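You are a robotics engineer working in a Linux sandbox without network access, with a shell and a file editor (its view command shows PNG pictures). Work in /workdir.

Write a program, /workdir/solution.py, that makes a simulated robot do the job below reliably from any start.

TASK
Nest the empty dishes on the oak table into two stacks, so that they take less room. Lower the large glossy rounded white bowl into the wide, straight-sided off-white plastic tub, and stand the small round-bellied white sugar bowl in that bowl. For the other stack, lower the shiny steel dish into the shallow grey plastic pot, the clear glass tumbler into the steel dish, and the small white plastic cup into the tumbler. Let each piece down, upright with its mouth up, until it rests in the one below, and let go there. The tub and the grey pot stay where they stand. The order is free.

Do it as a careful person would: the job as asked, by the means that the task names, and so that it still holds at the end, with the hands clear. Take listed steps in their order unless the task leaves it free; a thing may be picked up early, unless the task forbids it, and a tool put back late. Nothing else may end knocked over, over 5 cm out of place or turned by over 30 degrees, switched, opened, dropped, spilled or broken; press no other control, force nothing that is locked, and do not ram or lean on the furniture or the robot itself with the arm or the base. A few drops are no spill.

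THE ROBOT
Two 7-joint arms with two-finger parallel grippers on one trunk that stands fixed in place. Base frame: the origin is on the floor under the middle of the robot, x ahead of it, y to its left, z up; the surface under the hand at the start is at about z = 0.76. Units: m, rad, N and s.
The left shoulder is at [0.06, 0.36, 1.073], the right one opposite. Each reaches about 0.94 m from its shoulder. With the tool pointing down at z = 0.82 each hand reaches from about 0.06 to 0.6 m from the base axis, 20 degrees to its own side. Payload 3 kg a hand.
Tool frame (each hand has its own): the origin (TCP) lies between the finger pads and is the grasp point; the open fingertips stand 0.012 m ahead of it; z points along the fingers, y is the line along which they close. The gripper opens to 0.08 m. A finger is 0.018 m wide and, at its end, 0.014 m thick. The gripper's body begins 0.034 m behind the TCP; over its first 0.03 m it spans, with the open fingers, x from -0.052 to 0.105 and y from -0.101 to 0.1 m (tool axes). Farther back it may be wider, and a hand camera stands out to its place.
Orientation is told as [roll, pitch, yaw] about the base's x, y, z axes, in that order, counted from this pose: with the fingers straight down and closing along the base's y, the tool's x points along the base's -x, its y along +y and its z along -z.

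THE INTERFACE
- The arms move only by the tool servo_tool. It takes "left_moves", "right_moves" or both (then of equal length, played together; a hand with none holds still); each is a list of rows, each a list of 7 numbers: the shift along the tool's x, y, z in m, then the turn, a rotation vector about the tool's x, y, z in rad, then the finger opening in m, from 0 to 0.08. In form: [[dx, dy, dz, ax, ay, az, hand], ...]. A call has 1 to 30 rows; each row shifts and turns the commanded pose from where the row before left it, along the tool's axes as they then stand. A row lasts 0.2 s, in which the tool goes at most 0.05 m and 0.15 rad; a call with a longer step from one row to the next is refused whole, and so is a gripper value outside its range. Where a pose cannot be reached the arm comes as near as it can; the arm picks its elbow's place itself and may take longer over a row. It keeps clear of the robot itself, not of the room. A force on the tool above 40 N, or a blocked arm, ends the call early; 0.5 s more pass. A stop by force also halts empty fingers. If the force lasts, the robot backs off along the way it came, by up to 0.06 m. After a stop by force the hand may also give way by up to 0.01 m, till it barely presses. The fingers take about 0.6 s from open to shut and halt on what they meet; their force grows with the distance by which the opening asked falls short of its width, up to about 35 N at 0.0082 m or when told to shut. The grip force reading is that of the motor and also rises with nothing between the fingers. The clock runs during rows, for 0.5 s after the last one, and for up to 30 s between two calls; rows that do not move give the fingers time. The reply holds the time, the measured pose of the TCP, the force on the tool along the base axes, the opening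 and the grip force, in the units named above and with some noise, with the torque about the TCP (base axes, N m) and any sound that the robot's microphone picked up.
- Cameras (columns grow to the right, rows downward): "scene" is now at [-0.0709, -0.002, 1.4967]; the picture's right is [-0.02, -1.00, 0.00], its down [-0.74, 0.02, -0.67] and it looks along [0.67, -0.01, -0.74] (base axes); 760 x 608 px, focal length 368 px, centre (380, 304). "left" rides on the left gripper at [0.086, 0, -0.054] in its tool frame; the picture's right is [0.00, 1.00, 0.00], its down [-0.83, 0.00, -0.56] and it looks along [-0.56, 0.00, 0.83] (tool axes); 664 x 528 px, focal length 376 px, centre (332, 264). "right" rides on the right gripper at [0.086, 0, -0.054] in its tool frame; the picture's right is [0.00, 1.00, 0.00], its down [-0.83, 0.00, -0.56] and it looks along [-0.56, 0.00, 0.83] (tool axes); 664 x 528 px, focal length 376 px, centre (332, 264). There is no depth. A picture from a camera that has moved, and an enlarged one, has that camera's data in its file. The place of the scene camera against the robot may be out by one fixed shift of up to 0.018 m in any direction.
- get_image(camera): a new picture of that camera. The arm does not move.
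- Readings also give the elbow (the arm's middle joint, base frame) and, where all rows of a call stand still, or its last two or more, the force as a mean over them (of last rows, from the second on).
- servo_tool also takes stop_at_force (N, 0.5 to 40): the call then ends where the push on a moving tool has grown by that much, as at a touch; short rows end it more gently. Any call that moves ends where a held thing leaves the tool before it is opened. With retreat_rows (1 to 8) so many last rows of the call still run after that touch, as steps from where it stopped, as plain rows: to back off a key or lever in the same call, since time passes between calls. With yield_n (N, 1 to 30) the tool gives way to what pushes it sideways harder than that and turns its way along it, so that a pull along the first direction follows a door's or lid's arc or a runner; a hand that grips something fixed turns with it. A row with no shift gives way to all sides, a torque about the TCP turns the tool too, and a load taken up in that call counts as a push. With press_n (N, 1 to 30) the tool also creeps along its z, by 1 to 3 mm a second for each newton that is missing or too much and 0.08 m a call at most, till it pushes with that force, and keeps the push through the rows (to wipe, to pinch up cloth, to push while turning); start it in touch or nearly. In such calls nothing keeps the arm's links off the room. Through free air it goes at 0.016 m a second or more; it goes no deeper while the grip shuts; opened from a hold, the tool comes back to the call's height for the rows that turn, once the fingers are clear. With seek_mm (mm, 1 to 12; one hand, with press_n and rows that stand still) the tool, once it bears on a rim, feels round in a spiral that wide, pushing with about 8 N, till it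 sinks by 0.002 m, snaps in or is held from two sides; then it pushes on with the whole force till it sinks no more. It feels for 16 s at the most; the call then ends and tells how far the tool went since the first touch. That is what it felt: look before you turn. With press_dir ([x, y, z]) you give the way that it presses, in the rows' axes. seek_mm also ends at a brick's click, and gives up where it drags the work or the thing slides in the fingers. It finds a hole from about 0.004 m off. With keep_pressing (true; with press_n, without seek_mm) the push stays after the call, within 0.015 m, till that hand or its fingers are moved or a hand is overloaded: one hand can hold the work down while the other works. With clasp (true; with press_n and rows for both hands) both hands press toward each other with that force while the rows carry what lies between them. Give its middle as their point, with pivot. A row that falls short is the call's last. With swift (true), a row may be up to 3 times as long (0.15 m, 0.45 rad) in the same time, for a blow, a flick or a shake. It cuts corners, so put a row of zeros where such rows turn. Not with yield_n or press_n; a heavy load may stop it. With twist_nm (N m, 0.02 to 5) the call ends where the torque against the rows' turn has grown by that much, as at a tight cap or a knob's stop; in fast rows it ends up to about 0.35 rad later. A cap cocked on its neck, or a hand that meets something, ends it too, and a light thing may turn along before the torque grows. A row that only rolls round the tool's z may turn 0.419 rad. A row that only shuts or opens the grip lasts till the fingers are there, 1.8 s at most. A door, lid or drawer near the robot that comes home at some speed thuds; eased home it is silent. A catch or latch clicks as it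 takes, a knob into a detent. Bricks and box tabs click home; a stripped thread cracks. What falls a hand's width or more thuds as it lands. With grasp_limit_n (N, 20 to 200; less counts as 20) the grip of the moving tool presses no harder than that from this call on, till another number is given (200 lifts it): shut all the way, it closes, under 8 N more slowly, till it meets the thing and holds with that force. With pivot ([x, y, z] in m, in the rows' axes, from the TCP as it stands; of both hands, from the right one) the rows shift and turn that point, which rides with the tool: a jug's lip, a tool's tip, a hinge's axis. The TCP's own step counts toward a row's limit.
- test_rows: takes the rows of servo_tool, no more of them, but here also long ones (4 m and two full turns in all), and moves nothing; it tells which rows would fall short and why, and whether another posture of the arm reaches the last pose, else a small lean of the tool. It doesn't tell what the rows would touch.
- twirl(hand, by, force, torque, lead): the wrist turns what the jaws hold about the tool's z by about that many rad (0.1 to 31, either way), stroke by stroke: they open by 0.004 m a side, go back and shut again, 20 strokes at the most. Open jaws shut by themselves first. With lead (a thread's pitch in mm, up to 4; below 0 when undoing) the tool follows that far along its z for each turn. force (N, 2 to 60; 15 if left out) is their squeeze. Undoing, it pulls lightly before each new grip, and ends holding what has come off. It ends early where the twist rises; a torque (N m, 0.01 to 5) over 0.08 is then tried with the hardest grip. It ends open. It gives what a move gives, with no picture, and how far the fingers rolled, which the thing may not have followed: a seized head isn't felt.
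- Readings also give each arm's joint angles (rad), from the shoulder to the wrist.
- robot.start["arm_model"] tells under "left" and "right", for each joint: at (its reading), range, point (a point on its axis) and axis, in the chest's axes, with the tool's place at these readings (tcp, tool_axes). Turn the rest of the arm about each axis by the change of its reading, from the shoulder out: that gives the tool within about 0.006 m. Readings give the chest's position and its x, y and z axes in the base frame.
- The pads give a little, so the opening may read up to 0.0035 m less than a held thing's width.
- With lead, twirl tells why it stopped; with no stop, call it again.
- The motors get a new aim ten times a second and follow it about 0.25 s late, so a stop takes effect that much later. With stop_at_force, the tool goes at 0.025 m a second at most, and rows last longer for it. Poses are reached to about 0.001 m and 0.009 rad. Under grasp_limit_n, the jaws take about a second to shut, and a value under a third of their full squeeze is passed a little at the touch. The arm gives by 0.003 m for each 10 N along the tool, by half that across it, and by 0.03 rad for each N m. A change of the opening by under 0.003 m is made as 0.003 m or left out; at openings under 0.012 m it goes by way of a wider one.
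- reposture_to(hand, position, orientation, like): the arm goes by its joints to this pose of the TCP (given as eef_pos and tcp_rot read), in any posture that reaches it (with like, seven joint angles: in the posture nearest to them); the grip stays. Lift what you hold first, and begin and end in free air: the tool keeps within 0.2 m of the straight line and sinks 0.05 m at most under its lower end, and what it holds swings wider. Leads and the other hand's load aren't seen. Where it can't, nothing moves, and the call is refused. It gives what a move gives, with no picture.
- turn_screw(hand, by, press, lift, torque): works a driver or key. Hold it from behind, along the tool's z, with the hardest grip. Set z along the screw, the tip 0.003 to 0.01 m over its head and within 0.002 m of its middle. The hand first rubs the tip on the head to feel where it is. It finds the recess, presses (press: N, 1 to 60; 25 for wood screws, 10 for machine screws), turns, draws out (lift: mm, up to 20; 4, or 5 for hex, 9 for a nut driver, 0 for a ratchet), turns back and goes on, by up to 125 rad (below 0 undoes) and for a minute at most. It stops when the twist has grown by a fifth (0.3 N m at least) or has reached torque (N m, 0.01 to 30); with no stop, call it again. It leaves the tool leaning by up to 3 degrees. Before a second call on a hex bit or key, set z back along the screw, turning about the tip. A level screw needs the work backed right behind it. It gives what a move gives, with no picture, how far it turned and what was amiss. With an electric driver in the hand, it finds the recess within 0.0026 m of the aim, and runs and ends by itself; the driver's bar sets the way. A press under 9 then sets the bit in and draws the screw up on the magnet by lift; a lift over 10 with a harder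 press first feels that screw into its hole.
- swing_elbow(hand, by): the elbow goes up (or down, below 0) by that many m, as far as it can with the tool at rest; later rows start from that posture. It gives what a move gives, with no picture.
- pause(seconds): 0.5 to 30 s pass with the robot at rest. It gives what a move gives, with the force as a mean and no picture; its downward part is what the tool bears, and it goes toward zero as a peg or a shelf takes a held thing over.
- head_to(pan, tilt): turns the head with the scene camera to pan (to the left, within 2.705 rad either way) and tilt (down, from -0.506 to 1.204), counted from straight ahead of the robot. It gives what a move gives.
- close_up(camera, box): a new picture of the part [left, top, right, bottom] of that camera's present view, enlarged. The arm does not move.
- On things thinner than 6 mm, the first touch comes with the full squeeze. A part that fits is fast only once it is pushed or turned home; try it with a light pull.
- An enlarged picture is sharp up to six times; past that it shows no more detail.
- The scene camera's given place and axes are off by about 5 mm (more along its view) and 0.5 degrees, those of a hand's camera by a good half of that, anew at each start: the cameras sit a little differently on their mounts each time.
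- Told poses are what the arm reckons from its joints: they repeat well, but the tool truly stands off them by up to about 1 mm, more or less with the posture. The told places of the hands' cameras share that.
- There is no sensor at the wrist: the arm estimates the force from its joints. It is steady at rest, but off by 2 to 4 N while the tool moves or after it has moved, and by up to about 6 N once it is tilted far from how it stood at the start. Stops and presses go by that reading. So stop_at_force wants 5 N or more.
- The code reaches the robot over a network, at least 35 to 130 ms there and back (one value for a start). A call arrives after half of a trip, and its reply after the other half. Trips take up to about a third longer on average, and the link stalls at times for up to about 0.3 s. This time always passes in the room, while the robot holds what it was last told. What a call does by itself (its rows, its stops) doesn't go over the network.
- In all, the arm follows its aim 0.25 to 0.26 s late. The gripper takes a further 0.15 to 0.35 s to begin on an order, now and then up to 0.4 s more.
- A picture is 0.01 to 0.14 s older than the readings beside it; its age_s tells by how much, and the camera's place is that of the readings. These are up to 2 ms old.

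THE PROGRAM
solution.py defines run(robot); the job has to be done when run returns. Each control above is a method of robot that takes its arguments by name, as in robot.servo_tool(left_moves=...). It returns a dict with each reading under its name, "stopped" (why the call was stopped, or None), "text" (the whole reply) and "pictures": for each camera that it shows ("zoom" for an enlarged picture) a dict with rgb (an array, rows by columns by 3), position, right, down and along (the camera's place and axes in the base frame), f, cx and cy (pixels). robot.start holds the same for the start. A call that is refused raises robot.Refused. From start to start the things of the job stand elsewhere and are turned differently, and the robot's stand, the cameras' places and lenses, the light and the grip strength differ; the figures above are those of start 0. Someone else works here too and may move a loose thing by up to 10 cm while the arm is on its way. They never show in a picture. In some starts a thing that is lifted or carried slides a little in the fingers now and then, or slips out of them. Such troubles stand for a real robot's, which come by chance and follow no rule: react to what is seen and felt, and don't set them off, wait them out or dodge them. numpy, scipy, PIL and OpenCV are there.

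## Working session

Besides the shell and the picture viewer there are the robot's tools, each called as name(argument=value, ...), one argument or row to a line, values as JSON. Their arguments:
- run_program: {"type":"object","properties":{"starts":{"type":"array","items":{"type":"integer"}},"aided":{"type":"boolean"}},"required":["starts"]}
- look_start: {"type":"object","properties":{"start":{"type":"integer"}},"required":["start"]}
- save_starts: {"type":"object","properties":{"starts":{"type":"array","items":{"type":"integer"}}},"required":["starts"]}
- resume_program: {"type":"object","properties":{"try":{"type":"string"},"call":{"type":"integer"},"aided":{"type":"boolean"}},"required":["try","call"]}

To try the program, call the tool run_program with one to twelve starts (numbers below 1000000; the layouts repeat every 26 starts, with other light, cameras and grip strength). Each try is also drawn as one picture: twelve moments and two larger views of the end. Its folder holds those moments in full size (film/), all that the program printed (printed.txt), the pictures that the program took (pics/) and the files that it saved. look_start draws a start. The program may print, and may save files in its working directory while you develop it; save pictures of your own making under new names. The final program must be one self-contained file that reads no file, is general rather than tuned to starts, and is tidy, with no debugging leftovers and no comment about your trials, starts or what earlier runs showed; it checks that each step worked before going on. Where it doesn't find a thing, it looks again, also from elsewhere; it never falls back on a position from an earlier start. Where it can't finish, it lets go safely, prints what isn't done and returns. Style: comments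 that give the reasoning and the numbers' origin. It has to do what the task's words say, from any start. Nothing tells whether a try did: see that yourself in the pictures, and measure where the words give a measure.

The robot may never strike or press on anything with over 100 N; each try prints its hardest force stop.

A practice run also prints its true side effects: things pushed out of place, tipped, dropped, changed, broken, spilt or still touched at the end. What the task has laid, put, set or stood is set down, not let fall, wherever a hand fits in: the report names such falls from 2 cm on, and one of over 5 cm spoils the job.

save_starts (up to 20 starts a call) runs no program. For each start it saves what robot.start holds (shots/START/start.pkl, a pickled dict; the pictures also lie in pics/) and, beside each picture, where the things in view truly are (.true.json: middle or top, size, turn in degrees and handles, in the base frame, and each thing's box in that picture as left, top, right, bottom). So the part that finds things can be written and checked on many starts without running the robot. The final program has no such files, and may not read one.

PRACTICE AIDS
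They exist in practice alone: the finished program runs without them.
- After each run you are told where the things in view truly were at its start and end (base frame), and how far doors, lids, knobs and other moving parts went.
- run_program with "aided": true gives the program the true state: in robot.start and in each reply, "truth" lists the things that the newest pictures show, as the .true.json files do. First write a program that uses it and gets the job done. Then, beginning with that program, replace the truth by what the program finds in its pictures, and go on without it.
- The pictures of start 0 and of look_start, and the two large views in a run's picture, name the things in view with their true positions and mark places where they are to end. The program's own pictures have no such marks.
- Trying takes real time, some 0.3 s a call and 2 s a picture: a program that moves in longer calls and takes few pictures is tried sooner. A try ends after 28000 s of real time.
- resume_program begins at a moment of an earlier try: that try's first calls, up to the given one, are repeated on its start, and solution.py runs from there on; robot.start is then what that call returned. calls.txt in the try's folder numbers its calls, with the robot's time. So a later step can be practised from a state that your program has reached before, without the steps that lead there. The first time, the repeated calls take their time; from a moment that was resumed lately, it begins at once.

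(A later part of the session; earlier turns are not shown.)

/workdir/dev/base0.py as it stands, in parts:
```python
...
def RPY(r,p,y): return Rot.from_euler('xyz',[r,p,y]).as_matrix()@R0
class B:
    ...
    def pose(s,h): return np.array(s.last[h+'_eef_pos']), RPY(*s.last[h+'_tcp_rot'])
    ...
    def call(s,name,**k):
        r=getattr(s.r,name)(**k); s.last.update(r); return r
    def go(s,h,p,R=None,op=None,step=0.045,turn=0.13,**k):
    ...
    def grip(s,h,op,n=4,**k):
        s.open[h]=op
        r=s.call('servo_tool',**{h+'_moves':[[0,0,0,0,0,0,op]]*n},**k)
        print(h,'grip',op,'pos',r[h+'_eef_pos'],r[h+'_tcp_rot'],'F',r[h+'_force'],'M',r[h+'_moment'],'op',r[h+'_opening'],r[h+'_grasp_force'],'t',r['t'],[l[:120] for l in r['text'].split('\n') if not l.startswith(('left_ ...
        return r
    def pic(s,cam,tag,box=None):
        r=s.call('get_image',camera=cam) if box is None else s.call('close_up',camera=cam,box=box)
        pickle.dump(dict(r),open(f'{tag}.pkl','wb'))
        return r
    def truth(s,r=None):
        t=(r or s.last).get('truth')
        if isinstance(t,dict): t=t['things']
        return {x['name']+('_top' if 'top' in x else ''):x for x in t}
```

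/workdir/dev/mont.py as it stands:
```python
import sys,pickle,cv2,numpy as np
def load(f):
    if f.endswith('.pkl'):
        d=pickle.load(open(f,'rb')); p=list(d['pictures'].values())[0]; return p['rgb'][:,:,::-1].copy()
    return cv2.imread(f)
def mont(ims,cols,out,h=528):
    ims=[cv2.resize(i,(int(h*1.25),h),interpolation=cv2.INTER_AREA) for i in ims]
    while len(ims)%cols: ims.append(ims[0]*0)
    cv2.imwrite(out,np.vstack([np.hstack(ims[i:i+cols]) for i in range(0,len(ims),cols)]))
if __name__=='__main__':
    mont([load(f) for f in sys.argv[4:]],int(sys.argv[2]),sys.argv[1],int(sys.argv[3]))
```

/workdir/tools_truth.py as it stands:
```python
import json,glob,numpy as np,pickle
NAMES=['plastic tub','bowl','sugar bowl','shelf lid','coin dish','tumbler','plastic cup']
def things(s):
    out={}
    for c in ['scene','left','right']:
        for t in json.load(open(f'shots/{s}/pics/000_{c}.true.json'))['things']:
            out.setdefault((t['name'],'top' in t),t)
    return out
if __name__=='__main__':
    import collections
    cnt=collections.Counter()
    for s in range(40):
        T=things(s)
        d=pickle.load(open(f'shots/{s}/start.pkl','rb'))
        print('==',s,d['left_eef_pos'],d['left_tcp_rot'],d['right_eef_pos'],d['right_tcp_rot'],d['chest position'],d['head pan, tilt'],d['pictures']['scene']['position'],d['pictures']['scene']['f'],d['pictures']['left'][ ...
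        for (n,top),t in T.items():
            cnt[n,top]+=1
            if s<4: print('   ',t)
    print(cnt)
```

View /workdir/pics/a.png

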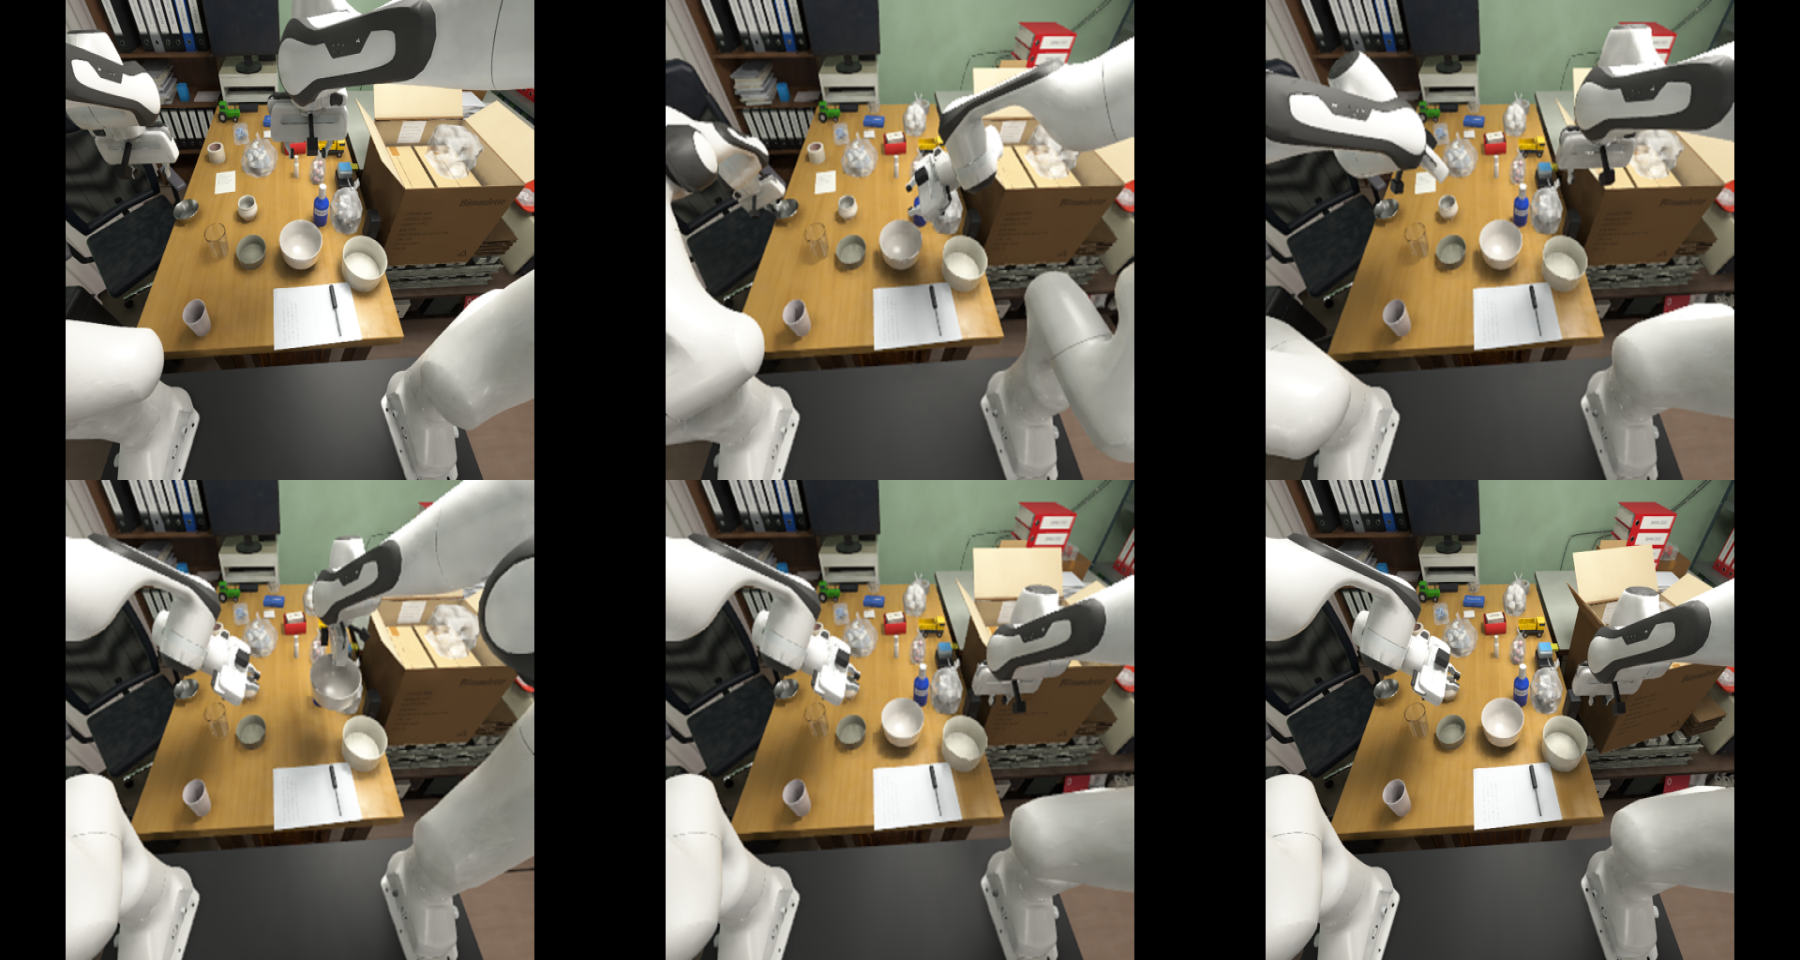

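```bash
cd /workdir; cat > dev/e4.py <<'E'
def tilt(R,a): return R@Rot.from_rotvec([a,0,0]).as_matrix()
def S(t): return None if t is None else (t['centre'],t['yaw'],t['tilt'],t['foot_top_z'])
def inside(b,h,name,hh,dep,op0,op1,yaw,target,zrest,yaw2):
    tag=name.replace(' ','')
    c=np.array(b.T[name]['centre'])
    Rg=RPY(0,0,yaw)
    for k in range(2):
        p=np.array([c[0],c[1],0.76+hh-dep+0.012])
        b.go(h,[p[0],p[1],0.98],Rg,op=op0)
        b.go(h,p+[0,0,0.05],Rg)
        T=b.truth(b.pic(h,tag+'_above')); 
        c2=np.array(T[name]['centre']) if name in T else c
        if np.linalg.norm(c2[:2]-c[:2])<0.003: break
        c=c2
    b.go(h,p,Rg,step=0.01,stop_at_force=8)
    b.grip(h,op1,1)
    b.grip(h,op1,3)
    print(S(b.truth(b.pic(h,tag+'_grip')).get(name)))
    b.go(h,[p[0],p[1],0.96],Rg,step=0.03)
    print(S(b.truth(b.pic(h,tag+'_up')).get(name)))
    r=b.call('pause',seconds=8); print(r[h+'_opening'],r[h+'_force'],r[h+'_moment'])
    print(S(b.truth(b.pic(h,tag+'_up2')).get(name)))
    R2=RPY(0,0,yaw2)
    b.go(h,[target[0],target[1],0.96],R2,step=0.03)
    print(S(b.truth(b.pic(h,tag+'_over')).get(name)))
    q=np.array([target[0],target[1],p[2]+zrest])
    b.go(h,q+[0,0,0.04],R2,step=0.03)
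    b.go(h,q+[0,0,-0.01],R2,step=0.003,stop_at_force=6)
    print(S(b.truth(b.pic(h,tag+'_down')).get(name)))
    b.grip(h,op0,4)
    b.go(h,[q[0],q[1],0.98],R2)
    print(S(b.truth(b.pic(h,tag+'_done')).get(name)))
def run(robot):
    b=B(robot)
    b.T=b.truth(robot.start)
    pot=b.T['shelf lid_top']['top']
    inside(b,'left','coin dish',0.036,0.015,0.04,0.08,0,pot,0.004,-np.pi/2)
    inside(b,'left','tumbler',0.092,0.016,0.02,0.055,0,pot,0.006,0)
    inside(b,'left','plastic cup',0.09,0.016,0.015,0.045,0,pot,0.018,0)
    inside(b,'left','sugar bowl',0.065,0.016,0.015,0.048,0,[0.65,0.33],0.0,0)
E
cat dev/base0.py dev/e4.py > solution.py
```

```text
(no output)
```

run_program(
  starts=[3],
  aided=true,
)

```text
start 3: the program ran to its end; ended at 129 s after 76 calls; force stops 0; side effects: none; picture: runs/006_start3/film.png
truly, at the start (base frame, m): bowl middle [0.496, -0.05, 0.805], turned 161.0 degrees; white tub top [0.429, -0.29, 0.763], turned -90.0 degrees; sugar bowl middle [0.707, 0.187, 0.792], turned -116.0 degrees; desk bowl top [0.496, -0.05, 0.764], turned 161.0 degrees; coin dish middle [0.716, 0.473, 0.778], turned 100.0 degrees; shelf lid top [0.509, 0.152, 0.764], turned -176.0 degrees; tumbler middle [0.538, 0.289, 0.806], turned -112.0 degrees; coin dish top [0.716, 0.473, 0.762], turned 100.0 degrees; plastic cup middle [0.271, 0.3, 0.805], turned 22.0 degrees; shelf tumbler top [0.538, 0.289, 0.772], turned -112.0 degrees; cleaner bottle middle [0.661, -0.151, 0.84], turned -80.0 degrees; plastic pot middle [0.509, 0.152, 0.78], turned -176.0 degrees; silver tinsel bag middle [0.644, -0.264, 0.817]; screwdriver middle [0.297, -0.165, 0.768], turned -86.0 degrees; big carton left flap middle [0.75, -0.376, 1.035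], turned to 140.8 degrees (shut 0.0, open 260.0); plastic tub middle [0.429, -0.29, 0.798], turned -90.0 degrees
truly, at the end (base frame, m): bowl middle [0.496, -0.05, 0.805], turned 161.0 degrees; white tub top [0.429, -0.29, 0.763], turned -90.0 degrees; sugar bowl middle [0.65, 0.331, 0.792], turned -116.0 degrees; desk bowl top [0.496, -0.05, 0.764], turned 161.0 degrees; coin dish middle [0.509, 0.151, 0.782], turned 11.0 degrees; tumbler middle [0.51, 0.15, 0.814], turned -111.0 degrees; plastic cup middle [0.271, 0.3, 0.805], turned 22.0 degrees; plastic pot middle [0.509, 0.152, 0.78], turned -176.0 degrees; paper note middle [0.92, 0.335, 0.76], its own corners [[0.839, 0.377, 0.76], [0.854, 0.273, 0.76], [1.001, 0.293, 0.76], [0.986, 0.397, 0.76]], 100% lying open; cleaner bottle middle [0.661, -0.151, 0.84], turned -80.0 degrees; silver tinsel bag middle [0.644, -0.264, 0.817]; screwdriver middle [0.297, -0.165, 0.768], turned -86.0 degrees; big carton left flap middle [0.75, -0.376, 1.035], turned to 140.8 degrees (shut 0.0, open 260.0); plastic tub middle [0.429, -0.29, 0.798], turned -90.0 degrees; paper sheet middle [0.293, -0.091, 0.76], its own corners [[0.21, -0.243, 0.76], [0.39, -0.235, 0.76], [0.377, 0.061, 0.764], [0.197, 0.054, 0.76]], 100% lying open; packing chip bag middle [1.025, 0.145, 0.81]
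truly, parts that move: big carton left flap turns from 0 (shut) to 260 (open) degrees: 140.8 at the start, 140.8 to 140.8 on the way, 140.8 at the end
52 0.854] err [-0.6  0.5 18.2] [-0.001 -0.005  0.004] F [0.4, -0.9, 1.8] M [0.28, 0.24, 0.0] op 0.0455 0.0 t 91.1 ['stopped in row 12 (left hand): the force on the tool changed by as much as was asked; the commanded pose now lies on the']
([0.271, 0.3, 0.805], 22.0, 0, [0.76, 0.85])
left grip 0.015 pos [0.5083, 0.1524, 0.8722] [-0.001, -0.005, 0.004] F [0.2, -0.7, 1.1] M [0.31, 0.25, 0.07] op 0.0155 0.0 t 92.9 []
left go [0.509 0.152 0.98 ] err [ 0.7  0.4 -0.6] [-0.002  0.002 -0.005] F [0.3, -0.4, 0.4] M [0.19, -0.03, 0.17] op 0.0155 0.1 t 95.2 []
([0.271, 0.3, 0.805], 22.0, 0, [0.76, 0.85])
left go [0.707 0.187 0.98 ] err [ 0.1  0.4 -0.7] [ 0.002  0.005 -0.001] F [0.8, 0.9, 1.3] M [-0.03, 0.03, -0.08] op 0.0155 0.0 t 97.5 []
left go [0.707 0.187 0.871] err [ 0.1 -0.3  1. ] [ 0.002 -0.002  0.   ] F [0.7, -0.3, 1.0] M [0.27, 0.34, 0.06] op 0.0155 0.0 t 98.8 []
left go [0.707 0.187 0.821] err [0.3 0.2 0.2] [ 0.002 -0.004  0.   ] F [2.0, -0.3, 1.5] M [0.27, 0.25, 0.19] op 0.0155 0.0 t 101.5 []
left grip 0.048 pos [0.7073, 0.1868, 0.8211] [0.0, -0.004, 0.0] F [1.7, -0.9, 1.1] M [0.18, 0.43, 0.02] op 0.04 0.1 t 107.0 []
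left grip 0.048 pos [0.7073, 0.1869, 0.8211] [0.0, -0.004, 0.0] F [1.6, -0.9, 0.9] M [0.19, 0.42, 0.02] op 0.04 0.1 t 108.2 []
([0.707, 0.187, 0.793], -116.0, 0, [0.76, 0.825])
left go [0.707 0.187 0.96 ] err [-0.3  0.2 -1.1] [0.002 0.005 0.002] F [1.5, -0.1, -1.8] M [0.28, 0.17, 0.18] op 0.04 0.2 t 109.8 []
([0.706, 0.187, 0.93], -116.0, 1, [0.897, 0.963])
0.04 [1.2, -0.3, -1.8] [0.31, 0.21, 0.08]
([0.706, 0.187, 0.931], -116.0, 0, [0.898, 0.963])
left go [0.65 0.33 0.96] err [ 0.1  1.  -0.3] [-0.001 -0.004  0.002] F [1.0, 1.0, -0.7] M [0.19, 0.22, 0.12] op 0.04 0.0 t 120.2 []
([0.65, 0.331, 0.932], -116.0, 0, [0.899, 0.964])
left go [0.65  0.33  0.861] err [-0.1 -1.3 -0.3] [0.    0.002 0.   ] F [0.8, 0.8, -1.4] M [0.08, 0.18, 0.01] op 0.04 0.0 t 121.7 []
left go [0.65  0.33  0.811] err [ 0.3  0.5 10.2] [0. 0. 0.] F [0.1, 0.2, -1.0] M [0.06, 0.09, 0.14] op 0.04 0.1 t 125.5 ['stopped in row 17 (left hand): the force on the tool changed by as much as was asked; the commanded pose now lies on the']
([0.65, 0.331, 0.793], -116.0, 0, [0.76, 0.825])
left grip 0.015 pos [0.6503, 0.3305, 0.8212] [0.0, 0.0, 0.0] F [0.3, 0.0, -0.5] M [0.07, 0.13, 0.15] op 0.015 0.0 t 127.3 []
left go [0.65 0.33 0.98] err [-0.8  0.8 -0.6] [ 0.    -0.002  0.001] F [1.2, 0.4, 0.3] M [0.09, 0.1, -0.04] op 0.015 0.2 t 128.7 []
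([0.65, 0.331, 0.792], -116.0, 0, [0.76, 0.825])
```

```bash
cd /workdir; sed -E "s/the commanded pose now[^']*//g" runs/006_start3/printed.txt | cut -c1-190 | head -58
```

```text
left go [0.716 0.473 0.98 ] err [-0.2  0.1  0.5] [0.    0.003 0.   ] F [0.0, -0.3, 0.9] M [0.23, 0.19, -0.02] op 0.04 0.0 t 1.6 []
left go [0.716 0.473 0.843] err [0.9 0.7 0.5] [0. 0. 0.] F [1.1, 0.8, -0.1] M [0.07, 0.07, 0.0] op 0.04 0.0 t 2.9 []
left go [0.716 0.473 0.793] err [-0.5 -0.2 -0.4] [ 0.     0.    -0.002] F [1.8, 1.3, 0.7] M [-0.06, 0.27, 0.02] op 0.04 0.0 t 5.5 []
left grip 0.08 pos [0.7153, 0.4727, 0.7917] [0.0, 0.0, -0.002] F [1.9, 1.7, 0.1] M [0.02, 0.21, -0.04] op 0.068 0.0 t 11.1 []
left grip 0.08 pos [0.7153, 0.4727, 0.7917] [0.0, 0.0, -0.002] F [1.5, 1.3, 0.0] M [0.05, 0.17, -0.02] op 0.068 0.0 t 12.2 []
([0.716, 0.473, 0.778], 101.0, 0, [0.76, 0.796])
left go [0.716 0.473 0.96 ] err [-0.8  0.1  0.1] [ 0.     0.    -0.002] F [1.3, 0.5, -0.5] M [0.24, 0.34, -0.01] op 0.068 0.0 t 14.0 []
([0.716, 0.473, 0.946], 101.0, 0, [0.928, 0.964])
0.068 [1.2, 0.3, -0.1] [0.27, 0.4, -0.05]
([0.716, 0.473, 0.946], 101.0, 0, [0.928, 0.964])
left go [0.509 0.152 0.96 ] err [ 1.3 -1.1 -0.4] [ 0.004 -0.005  0.007] F [0.1, -0.3, -0.3] M [0.08, 0.26, 0.05] op 0.0683 0.0 t 26.0 []
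([0.51, 0.151, 0.946], 11.0, 0, [0.927, 0.964])
left go [0.509 0.152 0.837] err [-0.7  0.3  0.1] [-0.002  0.002  0.002] F [0.1, -0.3, -0.6] M [0.21, 0.05, -0.07] op 0.0683 0.0 t 27.6 []
left go [0.509 0.152 0.787] err [ 0.6 -0.4  8.9] [-0.002  0.    -0.007] F [1.7, 0.2, 2.5] M [0.27, 0.26, 0.16] op 0.0683 0.0 t 31.4 ['stopped in row 16 (left hand): the force on the tool cha
([0.51, 0.151, 0.782], 10.0, 0, [0.764, 0.8])
left grip 0.04 pos [0.5097, 0.1516, 0.7959] [0.0, -0.002, -1.578] F [1.7, 1.1, 1.9] M [-0.12, 0.25, 0.26] op 0.0403 0.1 t 33.2 []
left go [0.509 0.152 0.98 ] err [-0.9  0.3  0.1] [-0.003 -0.004  0.004] F [1.2, 1.3, 1.1] M [0.13, 0.24, 0.0] op 0.0403 0.0 t 34.7 []
([0.509, 0.151, 0.782], 11.0, 0, [0.764, 0.8])
left go [0.538 0.289 0.98 ] err [ 0.3  0.1 -0.2] [0.003 0.    0.005] F [0.7, 0.0, -1.0] M [0.29, 0.04, 0.24] op 0.0203 0.1 t 37.9 []
left go [0.538 0.289 0.898] err [ 0.3 -0.3 -0.3] [-0.003  0.005 -0.009] F [1.6, 0.4, -0.2] M [0.06, 0.23, 0.1] op 0.0203 0.0 t 39.0 []
left go [0.538 0.289 0.848] err [-0.5 -0.4  0.3] [ 0.005 -0.004 -0.002] F [0.9, -0.9, 0.2] M [0.44, 0.03, 0.06] op 0.0203 0.0 t 41.6 []
left grip 0.055 pos [0.5376, 0.2886, 0.8483] [0.005, -0.004, -0.002] F [1.3, -1.0, -0.5] M [0.45, 0.04, 0.05] op 0.0442 0.0 t 47.2 []
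left grip 0.055 pos [0.5376, 0.2886, 0.8483] [0.005, -0.004, -0.002] F [1.1, -0.7, -0.1] M [0.46, 0.04, 0.06] op 0.0442 0.1 t 48.3 []
([0.538, 0.289, 0.806], -112.0, 0, [0.76, 0.852])
left go [0.538 0.289 0.96 ] err [0.  0.9 0.1] [-0.002 -0.     0.005] F [0.2, 0.7, -2.3] M [0.16, 0.07, 0.07] op 0.0442 0.1 t 49.7 []
([0.538, 0.29, 0.917], -111.0, 1, [0.871, 0.964])
0.0445 [-0.2, 0.5, -2.4] [0.18, 0.03, 0.08]
([0.538, 0.29, 0.917], -111.0, 0, [0.871, 0.964])
left go [0.509 0.152 0.96 ] err [ 0.1 -0.5 -0.1] [-0.     0.002  0.005] F [1.8, 1.4, -2.0] M [0.15, 0.24, -0.02] op 0.0445 0.1 t 59.9 []
([0.509, 0.151, 0.917], -111.0, 0, [0.871, 0.964])
left go [0.509 0.152 0.894] err [ 0.1 -0.1 -0.1] [-0.002  0.    -0.005] F [1.2, 0.9, -2.0] M [0.05, 0.12, -0.04] op 0.0445 0.0 t 61.1 []
left go [0.509 0.152 0.844] err [ 0.5 -0.1 12.7] [ 0.     0.    -0.003] F [0.7, 0.5, 1.0] M [0.24, 0.17, 0.2] op 0.0445 0.0 t 64.6 ['stopped in row 15 (left hand): the force on the tool chan
([0.51, 0.152, 0.814], -112.0, 0, [0.768, 0.86])
left grip 0.02 pos [0.5094, 0.1519, 0.8566] [0.002, -0.002, -0.005] F [0.7, 0.4, 1.1] M [0.18, 0.2, 0.2] op 0.0205 0.0 t 66.8 []
left go [0.509 0.152 0.98 ] err [-0.2  0.9  0.7] [0.    0.    0.005] F [0.4, 0.0, -0.3] M [0.26, 0.09, -0.02] op 0.0205 0.0 t 68.1 []
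([0.51, 0.152, 0.814], -112.0, 0, [0.768, 0.86])
left go [0.271 0.3   0.98 ] err [ 4.3 -2.  -0.1] [0.002 0.003 0.002] F [0.0, 0.3, 0.2] M [0.22, 0.07, -0.01] op 0.0155 0.0 t 71.3 ['left hand out of reach, approached as far as the arm can: 
left go [0.271 0.3   0.896] err [ 5.3 -2.1 80.9] [0.002 0.003 0.003] F [0.9, 1.4, 1.3] M [0.07, 0.17, 0.16] op 0.0155 0.0 t 72.0 ['left hand out of reach, approached as far as the arm can: r
left go [0.271 0.3   0.846] err [  6.3  -2.8 128.4] [0.002 0.003 0.003] F [0.9, 1.3, 1.7] M [-0.12, -0.02, 0.11] op 0.0155 0.1 t 72.8 ['left hand out of reach, approached as far as the arm c
left grip 0.045 pos [0.2774, 0.2972, 0.9744] [0.001, 0.012, 0.004] F [-0.1, 0.5, 0.6] M [0.09, 0.0, -0.07] op 0.0455 0.0 t 74.0 []
left grip 0.045 pos [0.2774, 0.2972, 0.9745] [0.001, 0.012, 0.004] F [-0.4, 0.4, 0.7] M [0.1, -0.02, -0.08] op 0.0455 0.2 t 75.1 []
([0.271, 0.3, 0.805], 22.0, 0, [0.76, 0.85])
left go [0.271 0.3   0.96 ] err [ 6.3 -2.9 13.3] [0.001 0.012 0.004] F [-0.2, 0.3, 0.8] M [0.12, -0.03, -0.1] op 0.0455 0.1 t 75.9 ['left hand out of reach, approached as far as the arm can:
([0.271, 0.3, 0.805], 22.0, 0, [0.76, 0.85])
0.0455 [-0.3, 0.2, 0.8] [0.12, -0.03, -0.1]
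([0.271, 0.3, 0.805], 22.0, 0, [0.76, 0.85])
left go [0.509 0.152 0.96 ] err [-33.9  19.5   1.4] [-0.002  0.005 -0.006] F [-1.3, -1.0, 1.0] M [0.4, -0.03, 0.05] op 0.0455 0.0 t 86.9 ['left hand out of reach, approached as far as the ar
([0.271, 0.3, 0.805], 22.0, 0, [0.76, 0.85])
left go [0.509 0.152 0.904] err [-0.8  0.6  0.2] [-0.001 -0.003  0.004] F [0.4, -0.2, 1.4] M [0.01, 0.29, 0.04] op 0.0455 0.1 t 88.1 []
left go [0.509 0.152 0.854] err [-0.6  0.5 18.2] [-0.001 -0.005  0.004] F [0.4, -0.9, 1.8] M [0.28, 0.24, 0.0] op 0.0455 0.0 t 91.1 ['stopped in row 12 (left hand): the force on the tool cha
([0.271, 0.3, 0.805], 22.0, 0, [0.76, 0.85])
left grip 0.015 pos [0.5083, 0.1524, 0.8722] [-0.001, -0.005, 0.004] F [0.2, -0.7, 1.1] M [0.31, 0.25, 0.07] op 0.0155 0.0 t 92.9 []
left go [0.509 0.152 0.98 ] err [ 0.7  0.4 -0.6] [-0.002  0.002 -0.005] F [0.3, -0.4, 0.4] M [0.19, -0.03, 0.17] op 0.0155 0.1 t 95.2 []
([0.271, 0.3, 0.805], 22.0, 0, [0.76, 0.85])
left go [0.707 0.187 0.98 ] err [ 0.1  0.4 -0.7] [ 0.002  0.005 -0.001] F [0.8, 0.9, 1.3] M [-0.03, 0.03, -0.08] op 0.0155 0.0 t 97.5 []
left go [0.707 0.187 0.871] err [ 0.1 -0.3  1. ] [ 0.002 -0.002  0.   ] F [0.7, -0.3, 1.0] M [0.27, 0.34, 0.06] op 0.0155 0.0 t 98.8 []
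left go [0.707 0.187 0.821] err [0.3 0.2 0.2] [ 0.002 -0.004  0.   ] F [2.0, -0.3, 1.5] M [0.27, 0.25, 0.19] op 0.0155 0.0 t 101.5 []
left grip 0.048 pos [0.7073, 0.1868, 0.8211] [0.0, -0.004, 0.0] F [1.7, -0.9, 1.1] M [0.18, 0.43, 0.02] op 0.04 0.1 t 107.0 []
```

```bash
cd /workdir
cat > dev/kin.py <<'E'
import numpy as np
from scipy.spatial.transform import Rotation as Rot
class Chain:
    def __init__(s,m,chest):
        s.at=np.array(m['at']); s.lo,s.hi=np.array(m['range']).T
        s.point=np.array(m['point'])+chest; s.axis=np.array(m['axis']); s.axis/=np.linalg.norm(s.axis,axis=1)[:,None]
        s.tcp=np.array(m['tcp'])+chest; s.R=Rot.from_matrix(np.array(m['tool_axes']).T).as_matrix()
    def fk(s,q):
        q=np.atleast_2d(q); n=len(q); R=np.tile(np.eye(3),(n,1,1)); t=np.zeros((n,3)); P=[];A=[]
        for i in range(7):
            P.append(R@s.point[i]+t); A.append(R@s.axis[i])
            R=R@Rot.from_rotvec(np.outer(q[:,i]-s.at[i],s.axis[i])).as_matrix()
            t=P[-1]-R@s.point[i]
        return R@s.tcp+t,R@s.R,np.stack(P,1),np.stack(A,1)
    def step(s,q,p,R,damp=1e-4):
        pp,RR,P,A=s.fk(q)
        e=np.hstack([p-pp,Rot.from_matrix(R@RR.transpose(0,2,1)).as_rotvec()])
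        J=np.concatenate([np.cross(A,pp[:,None]-P),A],2).transpose(0,2,1)
        dq=(J.transpose(0,2,1)@np.linalg.solve(J@J.transpose(0,2,1)+damp*np.eye(6),e[...,None]))[...,0]
        return np.clip(q+dq,s.lo,s.hi),e
E
cat > t2.py <<'E'
import sys; sys.path.insert(0,'dev')
from kin import *; import pickle
from base0 import RPY
d=pickle.load(open('shots/0/start.pkl','rb'))
for h,p1,qa in [('left',[0.35,0.45,1.15],[-0.079, -0.843, -0.168, 2.585, -0.127, 1.393, -0.169]),('right',[0.3,-0.36,1.15],[0.216, -1.075, -0.141, 2.695, -0.124, 1.518, 0.155])]:
    c=Chain(d['arm_model'][h],np.array(d['chest position']))
    q=np.array([d[h+'_joint angles']]); p0=np.array(d[h+'_eef_pos'])
    for u in np.linspace(0,1,30):
        for k in range(2): q,e=c.step(q,p0+(np.array(p1)-p0)*u,RPY(0,0,0))
    print(np.round(q,3),qa,c.fk(qa)[0])
for t in ['hand_x','tumbler_above','tumbler_up','tumbler_side','coindish_above','coindish_grip']:
    dd=pickle.load(open(f'runs/004_start0/{t}.pkl','rb')); print(t,[x['centre'] for x in dd['truth'] if x['name']=='coin dish' and 'centre' in x])
E
python3 t2.py
```

```text
[[-0.077 -0.842 -0.168  2.584 -0.127  1.393 -0.167]] [-0.079, -0.843, -0.168, 2.585, -0.127, 1.393, -0.169] [[0.34973078 0.45046845 1.15012516]]
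[[ 0.217 -1.078 -0.144  2.695 -0.127  1.521  0.155]] [0.216, -1.075, -0.141, 2.695, -0.124, 1.518, 0.155] [[ 0.30063932 -0.35910551  1.14951347]]
hand_x [[0.539, 0.409, 0.778]]
tumbler_above [[0.539, 0.409, 0.778]]
tumbler_up [[0.539, 0.409, 0.778]]
tumbler_side [[0.539, 0.409, 0.778]]
coindish_above [[0.539, 0.409, 0.778]]
coindish_grip [[0.489, 0.392, 0.778]]
```

```bash
cd /workdir
cat > dev/e5.py <<'E'
def run(robot):
    b=B(robot)
    park={'left':[0.36,0.47,1.17],'right':[0.36,-0.47,1.17]}
    for h in park:
        p,R=b.pose(h); b.go(h,[p[0],p[1],1.17],RPY(0,0,0)); b.go(h,park[h],RPY(0,0,0),op=0.08)
    b.call('head_to',pan=0.0,tilt=0.85)
    s=b.pic('scene','scene')['pictures']['scene']
    P=np.array([[x,y,z] for x,y in [(0.2,0.3),(0.2,-0.2),(0.4,0.55),(0.4,-0.58),(1.0,0.5),(1.0,-0.5)] for z in (0.76,0.86)])-s['position']
    u=P@s['right']/(P@s['along'])*s['f']+s['cx']; v=P@s['down']/(P@s['along'])*s['f']+s['cy']
    b.pic('scene','zoom',[int(u.min()),int(v.min()),int(u.max()),int(v.max())])
    for h,sg in (('left',1),('right',-1)):
        for i,(p,pitch,yaw) in enumerate([([0.44,0.25,1.15],0.35,0.0),([0.60,0.30,1.15],0.3,-1.4),([0.66,0.12,1.15],0.15,0.1)]):
            r=b.go(h,[p[0],sg*p[1],p[2]],RPY(0,pitch,sg*yaw)); print(r[h+'_joint angles'])
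            b.pic(h,f'{h}{i}')
        b.go(h,park[h],RPY(0,0,0))
    pickle.dump({k:v for k,v in robot.start.items() if k!='pictures'},open('start.pkl','wb'))
E
cat dev/base0.py dev/e5.py > solution.py
```

```text
(no output)
```

run_program(
  starts=[104],
  aided=true,
)

```text
start 104: the program ran to its end; ended at 33 s after 21 calls; force stops 0; side effects: none; picture: runs/007_start104/film.png
truly, at the start (base frame, m): bowl middle [0.517, -0.042, 0.805], turned -5.0 degrees; white tub top [0.429, -0.34, 0.763], turned -90.0 degrees; sugar bowl middle [0.758, -0.156, 0.792], turned 1.0 degrees; desk bowl top [0.517, -0.042, 0.764], turned -5.0 degrees; coin dish middle [0.539, 0.409, 0.778], turned -64.0 degrees; shelf lid top [0.574, 0.143, 0.764], turned -41.0 degrees; tumbler middle [0.394, 0.161, 0.806], turned 70.0 degrees; coin dish top [0.539, 0.409, 0.762], turned -64.0 degrees; plastic cup middle [0.253, 0.084, 0.805], turned -14.0 degrees; cleaner bottle middle [0.661, -0.201, 0.84], turned -80.0 degrees; plastic pot middle [0.574, 0.143, 0.78], turned -41.0 degrees; big carton left flap middle [0.75, -0.426, 1.035], turned to 140.8 degrees (shut 0.0, open 260.0); silver tinsel bag middle [0.644, -0.314, 0.817]; pompom bag middle [0.915, -0.215, 0.81]; glue bottle middle [0.941, -0.101, 0.81], turned -90.0 degrees
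truly, at the end (base frame, m): bowl middle [0.517, -0.042, 0.805], turned -5.0 degrees; white tub top [0.429, -0.34, 0.763], turned -90.0 degrees; sugar bowl middle [0.758, -0.156, 0.792], turned 1.0 degrees; desk bowl top [0.517, -0.042, 0.764], turned -5.0 degrees; coin dish middle [0.539, 0.409, 0.778], turned -64.0 degrees; shelf lid top [0.574, 0.143, 0.764], turned -41.0 degrees; tumbler middle [0.394, 0.161, 0.806], turned 70.0 degrees; coin dish top [0.539, 0.409, 0.762], turned -64.0 degrees; plastic cup middle [0.253, 0.084, 0.805], turned -14.0 degrees; plastic tub middle [0.429, -0.34, 0.798], turned -90.0 degrees; big carton left flap middle [0.75, -0.426, 1.035], turned to 140.8 degrees (shut 0.0, open 260.0); small speaker middle [0.57, -0.408, 0.815], turned -90.0 degrees
truly, parts that move: big carton left flap turns from 0 (shut) to 260 (open) degrees: 140.8 at the start, 140.8 to 140.8 on the way, 140.8 at the end
left go [0.4918 0.3057 1.17  ] err [0.4 0.1 0.6] [ 0.    -0.002  0.   ] F [2.0, -1.1, -1.8] M [0.08, 0.38, -0.07] op 0.08 0.1 t 1.2 []
left go [0.36 0.47 1.17] err [-0.5 -0.7 -1. ] [-0.004 -0.003 -0.   ] F [-0.4, -1.5, -0.9] M [0.31, -0.06, -0.04] op 0.08 0.1 t 2.8 []
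right go [ 0.6724 -0.0991  1.17  ] err [-0.4 -0.1 -0.2] [0. 0. 0.] F [0.1, -0.3, -1.9] M [-0.06, 0.21, -0.12] op 0.08 0.1 t 3.6 []
right go [ 0.36 -0.47  1.17] err [0.9 1.  0. ] [0. 0. 0.] F [0.3, -1.4, -0.5] M [0.13, 0.1, 0.08] op 0.08 0.0 t 7.2 []
left go [0.44 0.25 1.15] err [0.6 0.6 0.2] [-0.004 -0.001 -0.001] F [1.1, -0.8, 1.2] M [0.06, 0.41, 0.02] op 0.08 0.0 t 11.1 []
[0.079, -0.29, 0.14, 2.135, 0.112, 1.639, 0.192]
left go [0.6  0.3  1.15] err [-0.1 -0.2  0.7] [0.006 0.005 0.003] F [0.6, -0.1, -0.6] M [0.1, 0.15, -0.17] op 0.08 0.1 t 14.8 []
[0.112, 0.01, 0.099, 1.845, -0.286, 1.415, -1.124]
left go [0.66 0.12 1.15] err [-0.4 -0.7  0.3] [-0.001 -0.005  0.002] F [0.8, 0.8, 0.4] M [0.0, 0.28, -0.17] op 0.08 0.1 t 18.0 []
[0.284, 0.38, 0.099, 1.326, 0.031, 1.564, 0.476]
left go [0.36 0.47 1.17] err [ 0.7  2.1 -0.2] [-0.002 -0.003 -0.009] F [1.8, -1.5, 2.1] M [0.13, 0.32, -0.12] op 0.08 0.0 t 20.9 []
right go [ 0.44 -0.25  1.15] err [-2.  -1.8  0.8] [0.005 0.001 0.   ] F [0.3, -0.2, -1.7] M [0.15, 0.23, 0.03] op 0.08 0.0 t 23.5 []
[0.227, -0.295, 0.007, 2.142, 0.086, 1.637, 0.222]
right go [ 0.6  -0.3   1.15] err [ 0.6  0.9 -0.6] [-0.01  -0.002 -0.005] F [-0.2, -0.5, 0.6] M [-0.08, -0.08, 0.06] op 0.08 0.2 t 27.1 []
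[0.251, 0.009, -0.038, 1.85, -0.29, 1.407, -1.117]
right go [ 0.66 -0.12  1.15] err [-0.8  0.4  1. ] [0.003 0.002 0.007] F [0.8, -0.4, -1.9] M [0.01, 0.13, 0.11] op 0.08 0.2 t 30.4 []
[0.386, 0.382, -0.033, 1.318, 0.08, 1.576, 0.442]
right go [ 0.36 -0.47  1.17] err [-1.4  0.4 -0.6] [ 0.003 -0.    -0.002] F [1.0, -0.9, 0.8] M [0.03, 0.28, -0.04] op 0.08 0.0 t 33.4 []
```

```bash
cd /workdir/runs/007_start104; python3 ../../dev/mont.py ../../pics/a.png 4 400 zoom.pkl left0.pkl left1.pkl left2.pkl scene.pkl right0.pkl right1.pkl right2.pkl
```

```text
(no output)
```

View /workdir/pics/a.png

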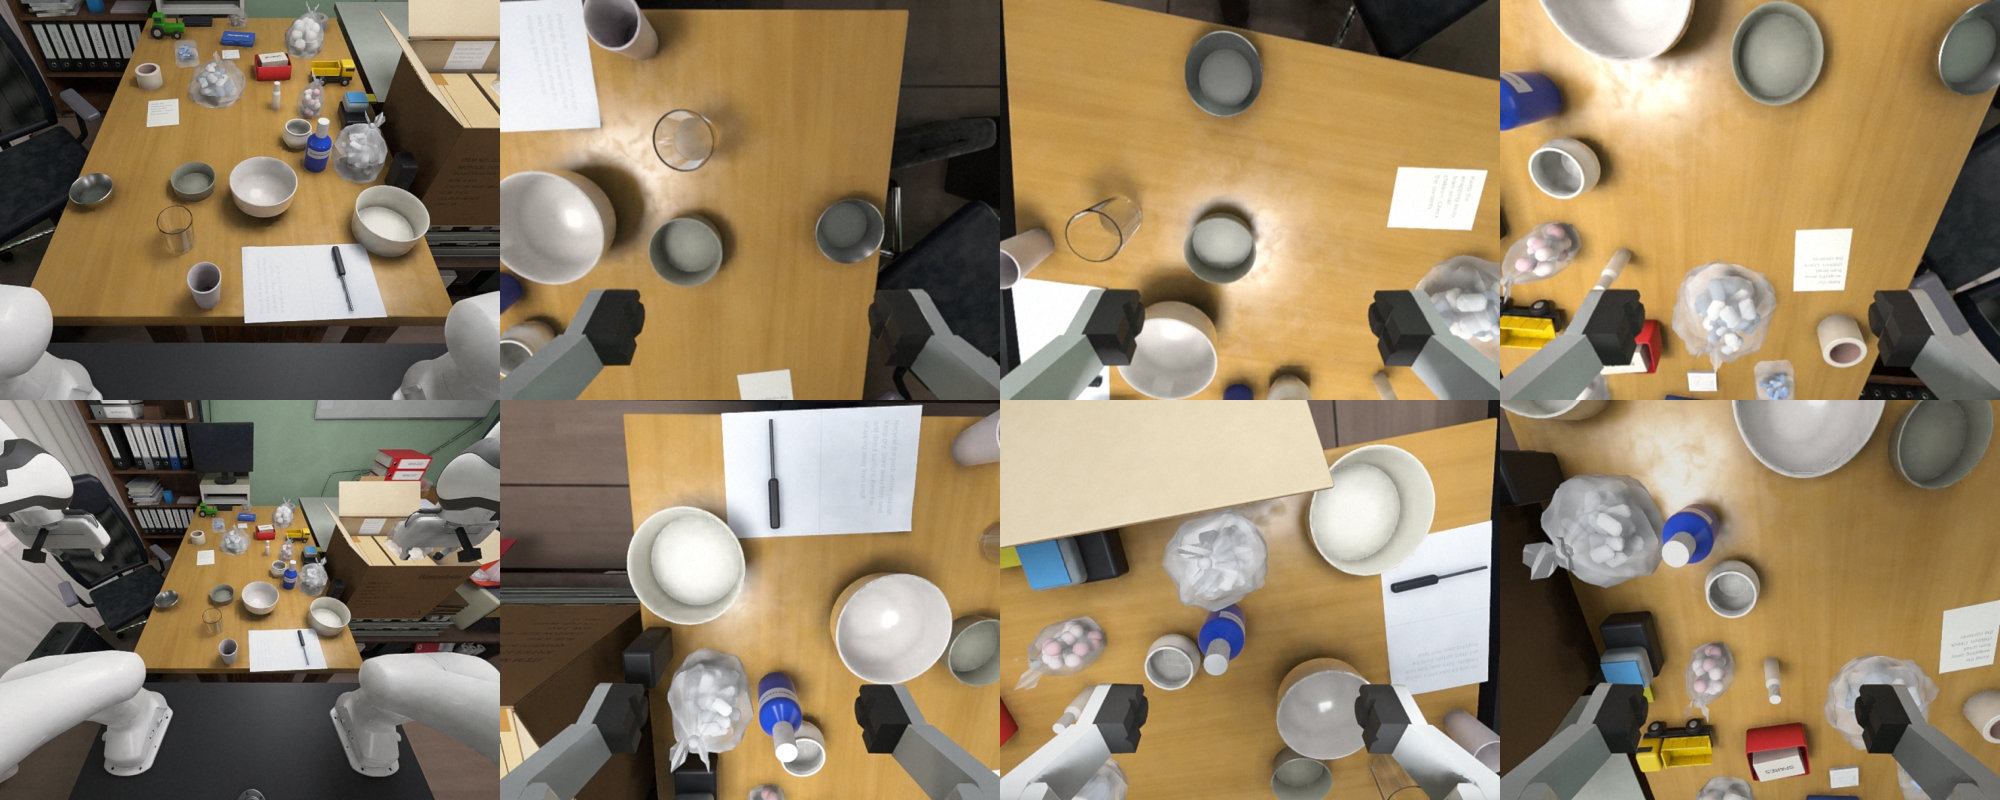

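```bash
cd /workdir; sed -i 's/\[(\[0.44,0.25,1.15\],0.35,0.0),(\[0.60,0.30,1.15\],0.3,-1.4),(\[0.66,0.12,1.15\],0.15,0.1)\]/[([0.42,0.22,1.17],0.35,0.1),([0.60,0.20,1.17],0.3,-1.4),([0.67,0.14,1.17],0.25,0.1)]/' dev/e5.py; echo 'print=lambda *a,**k: None' > /tmp/q.py; cat dev/base0.py /tmp/q.py dev/e5.py > solution.py
```

```text
(no output)
```

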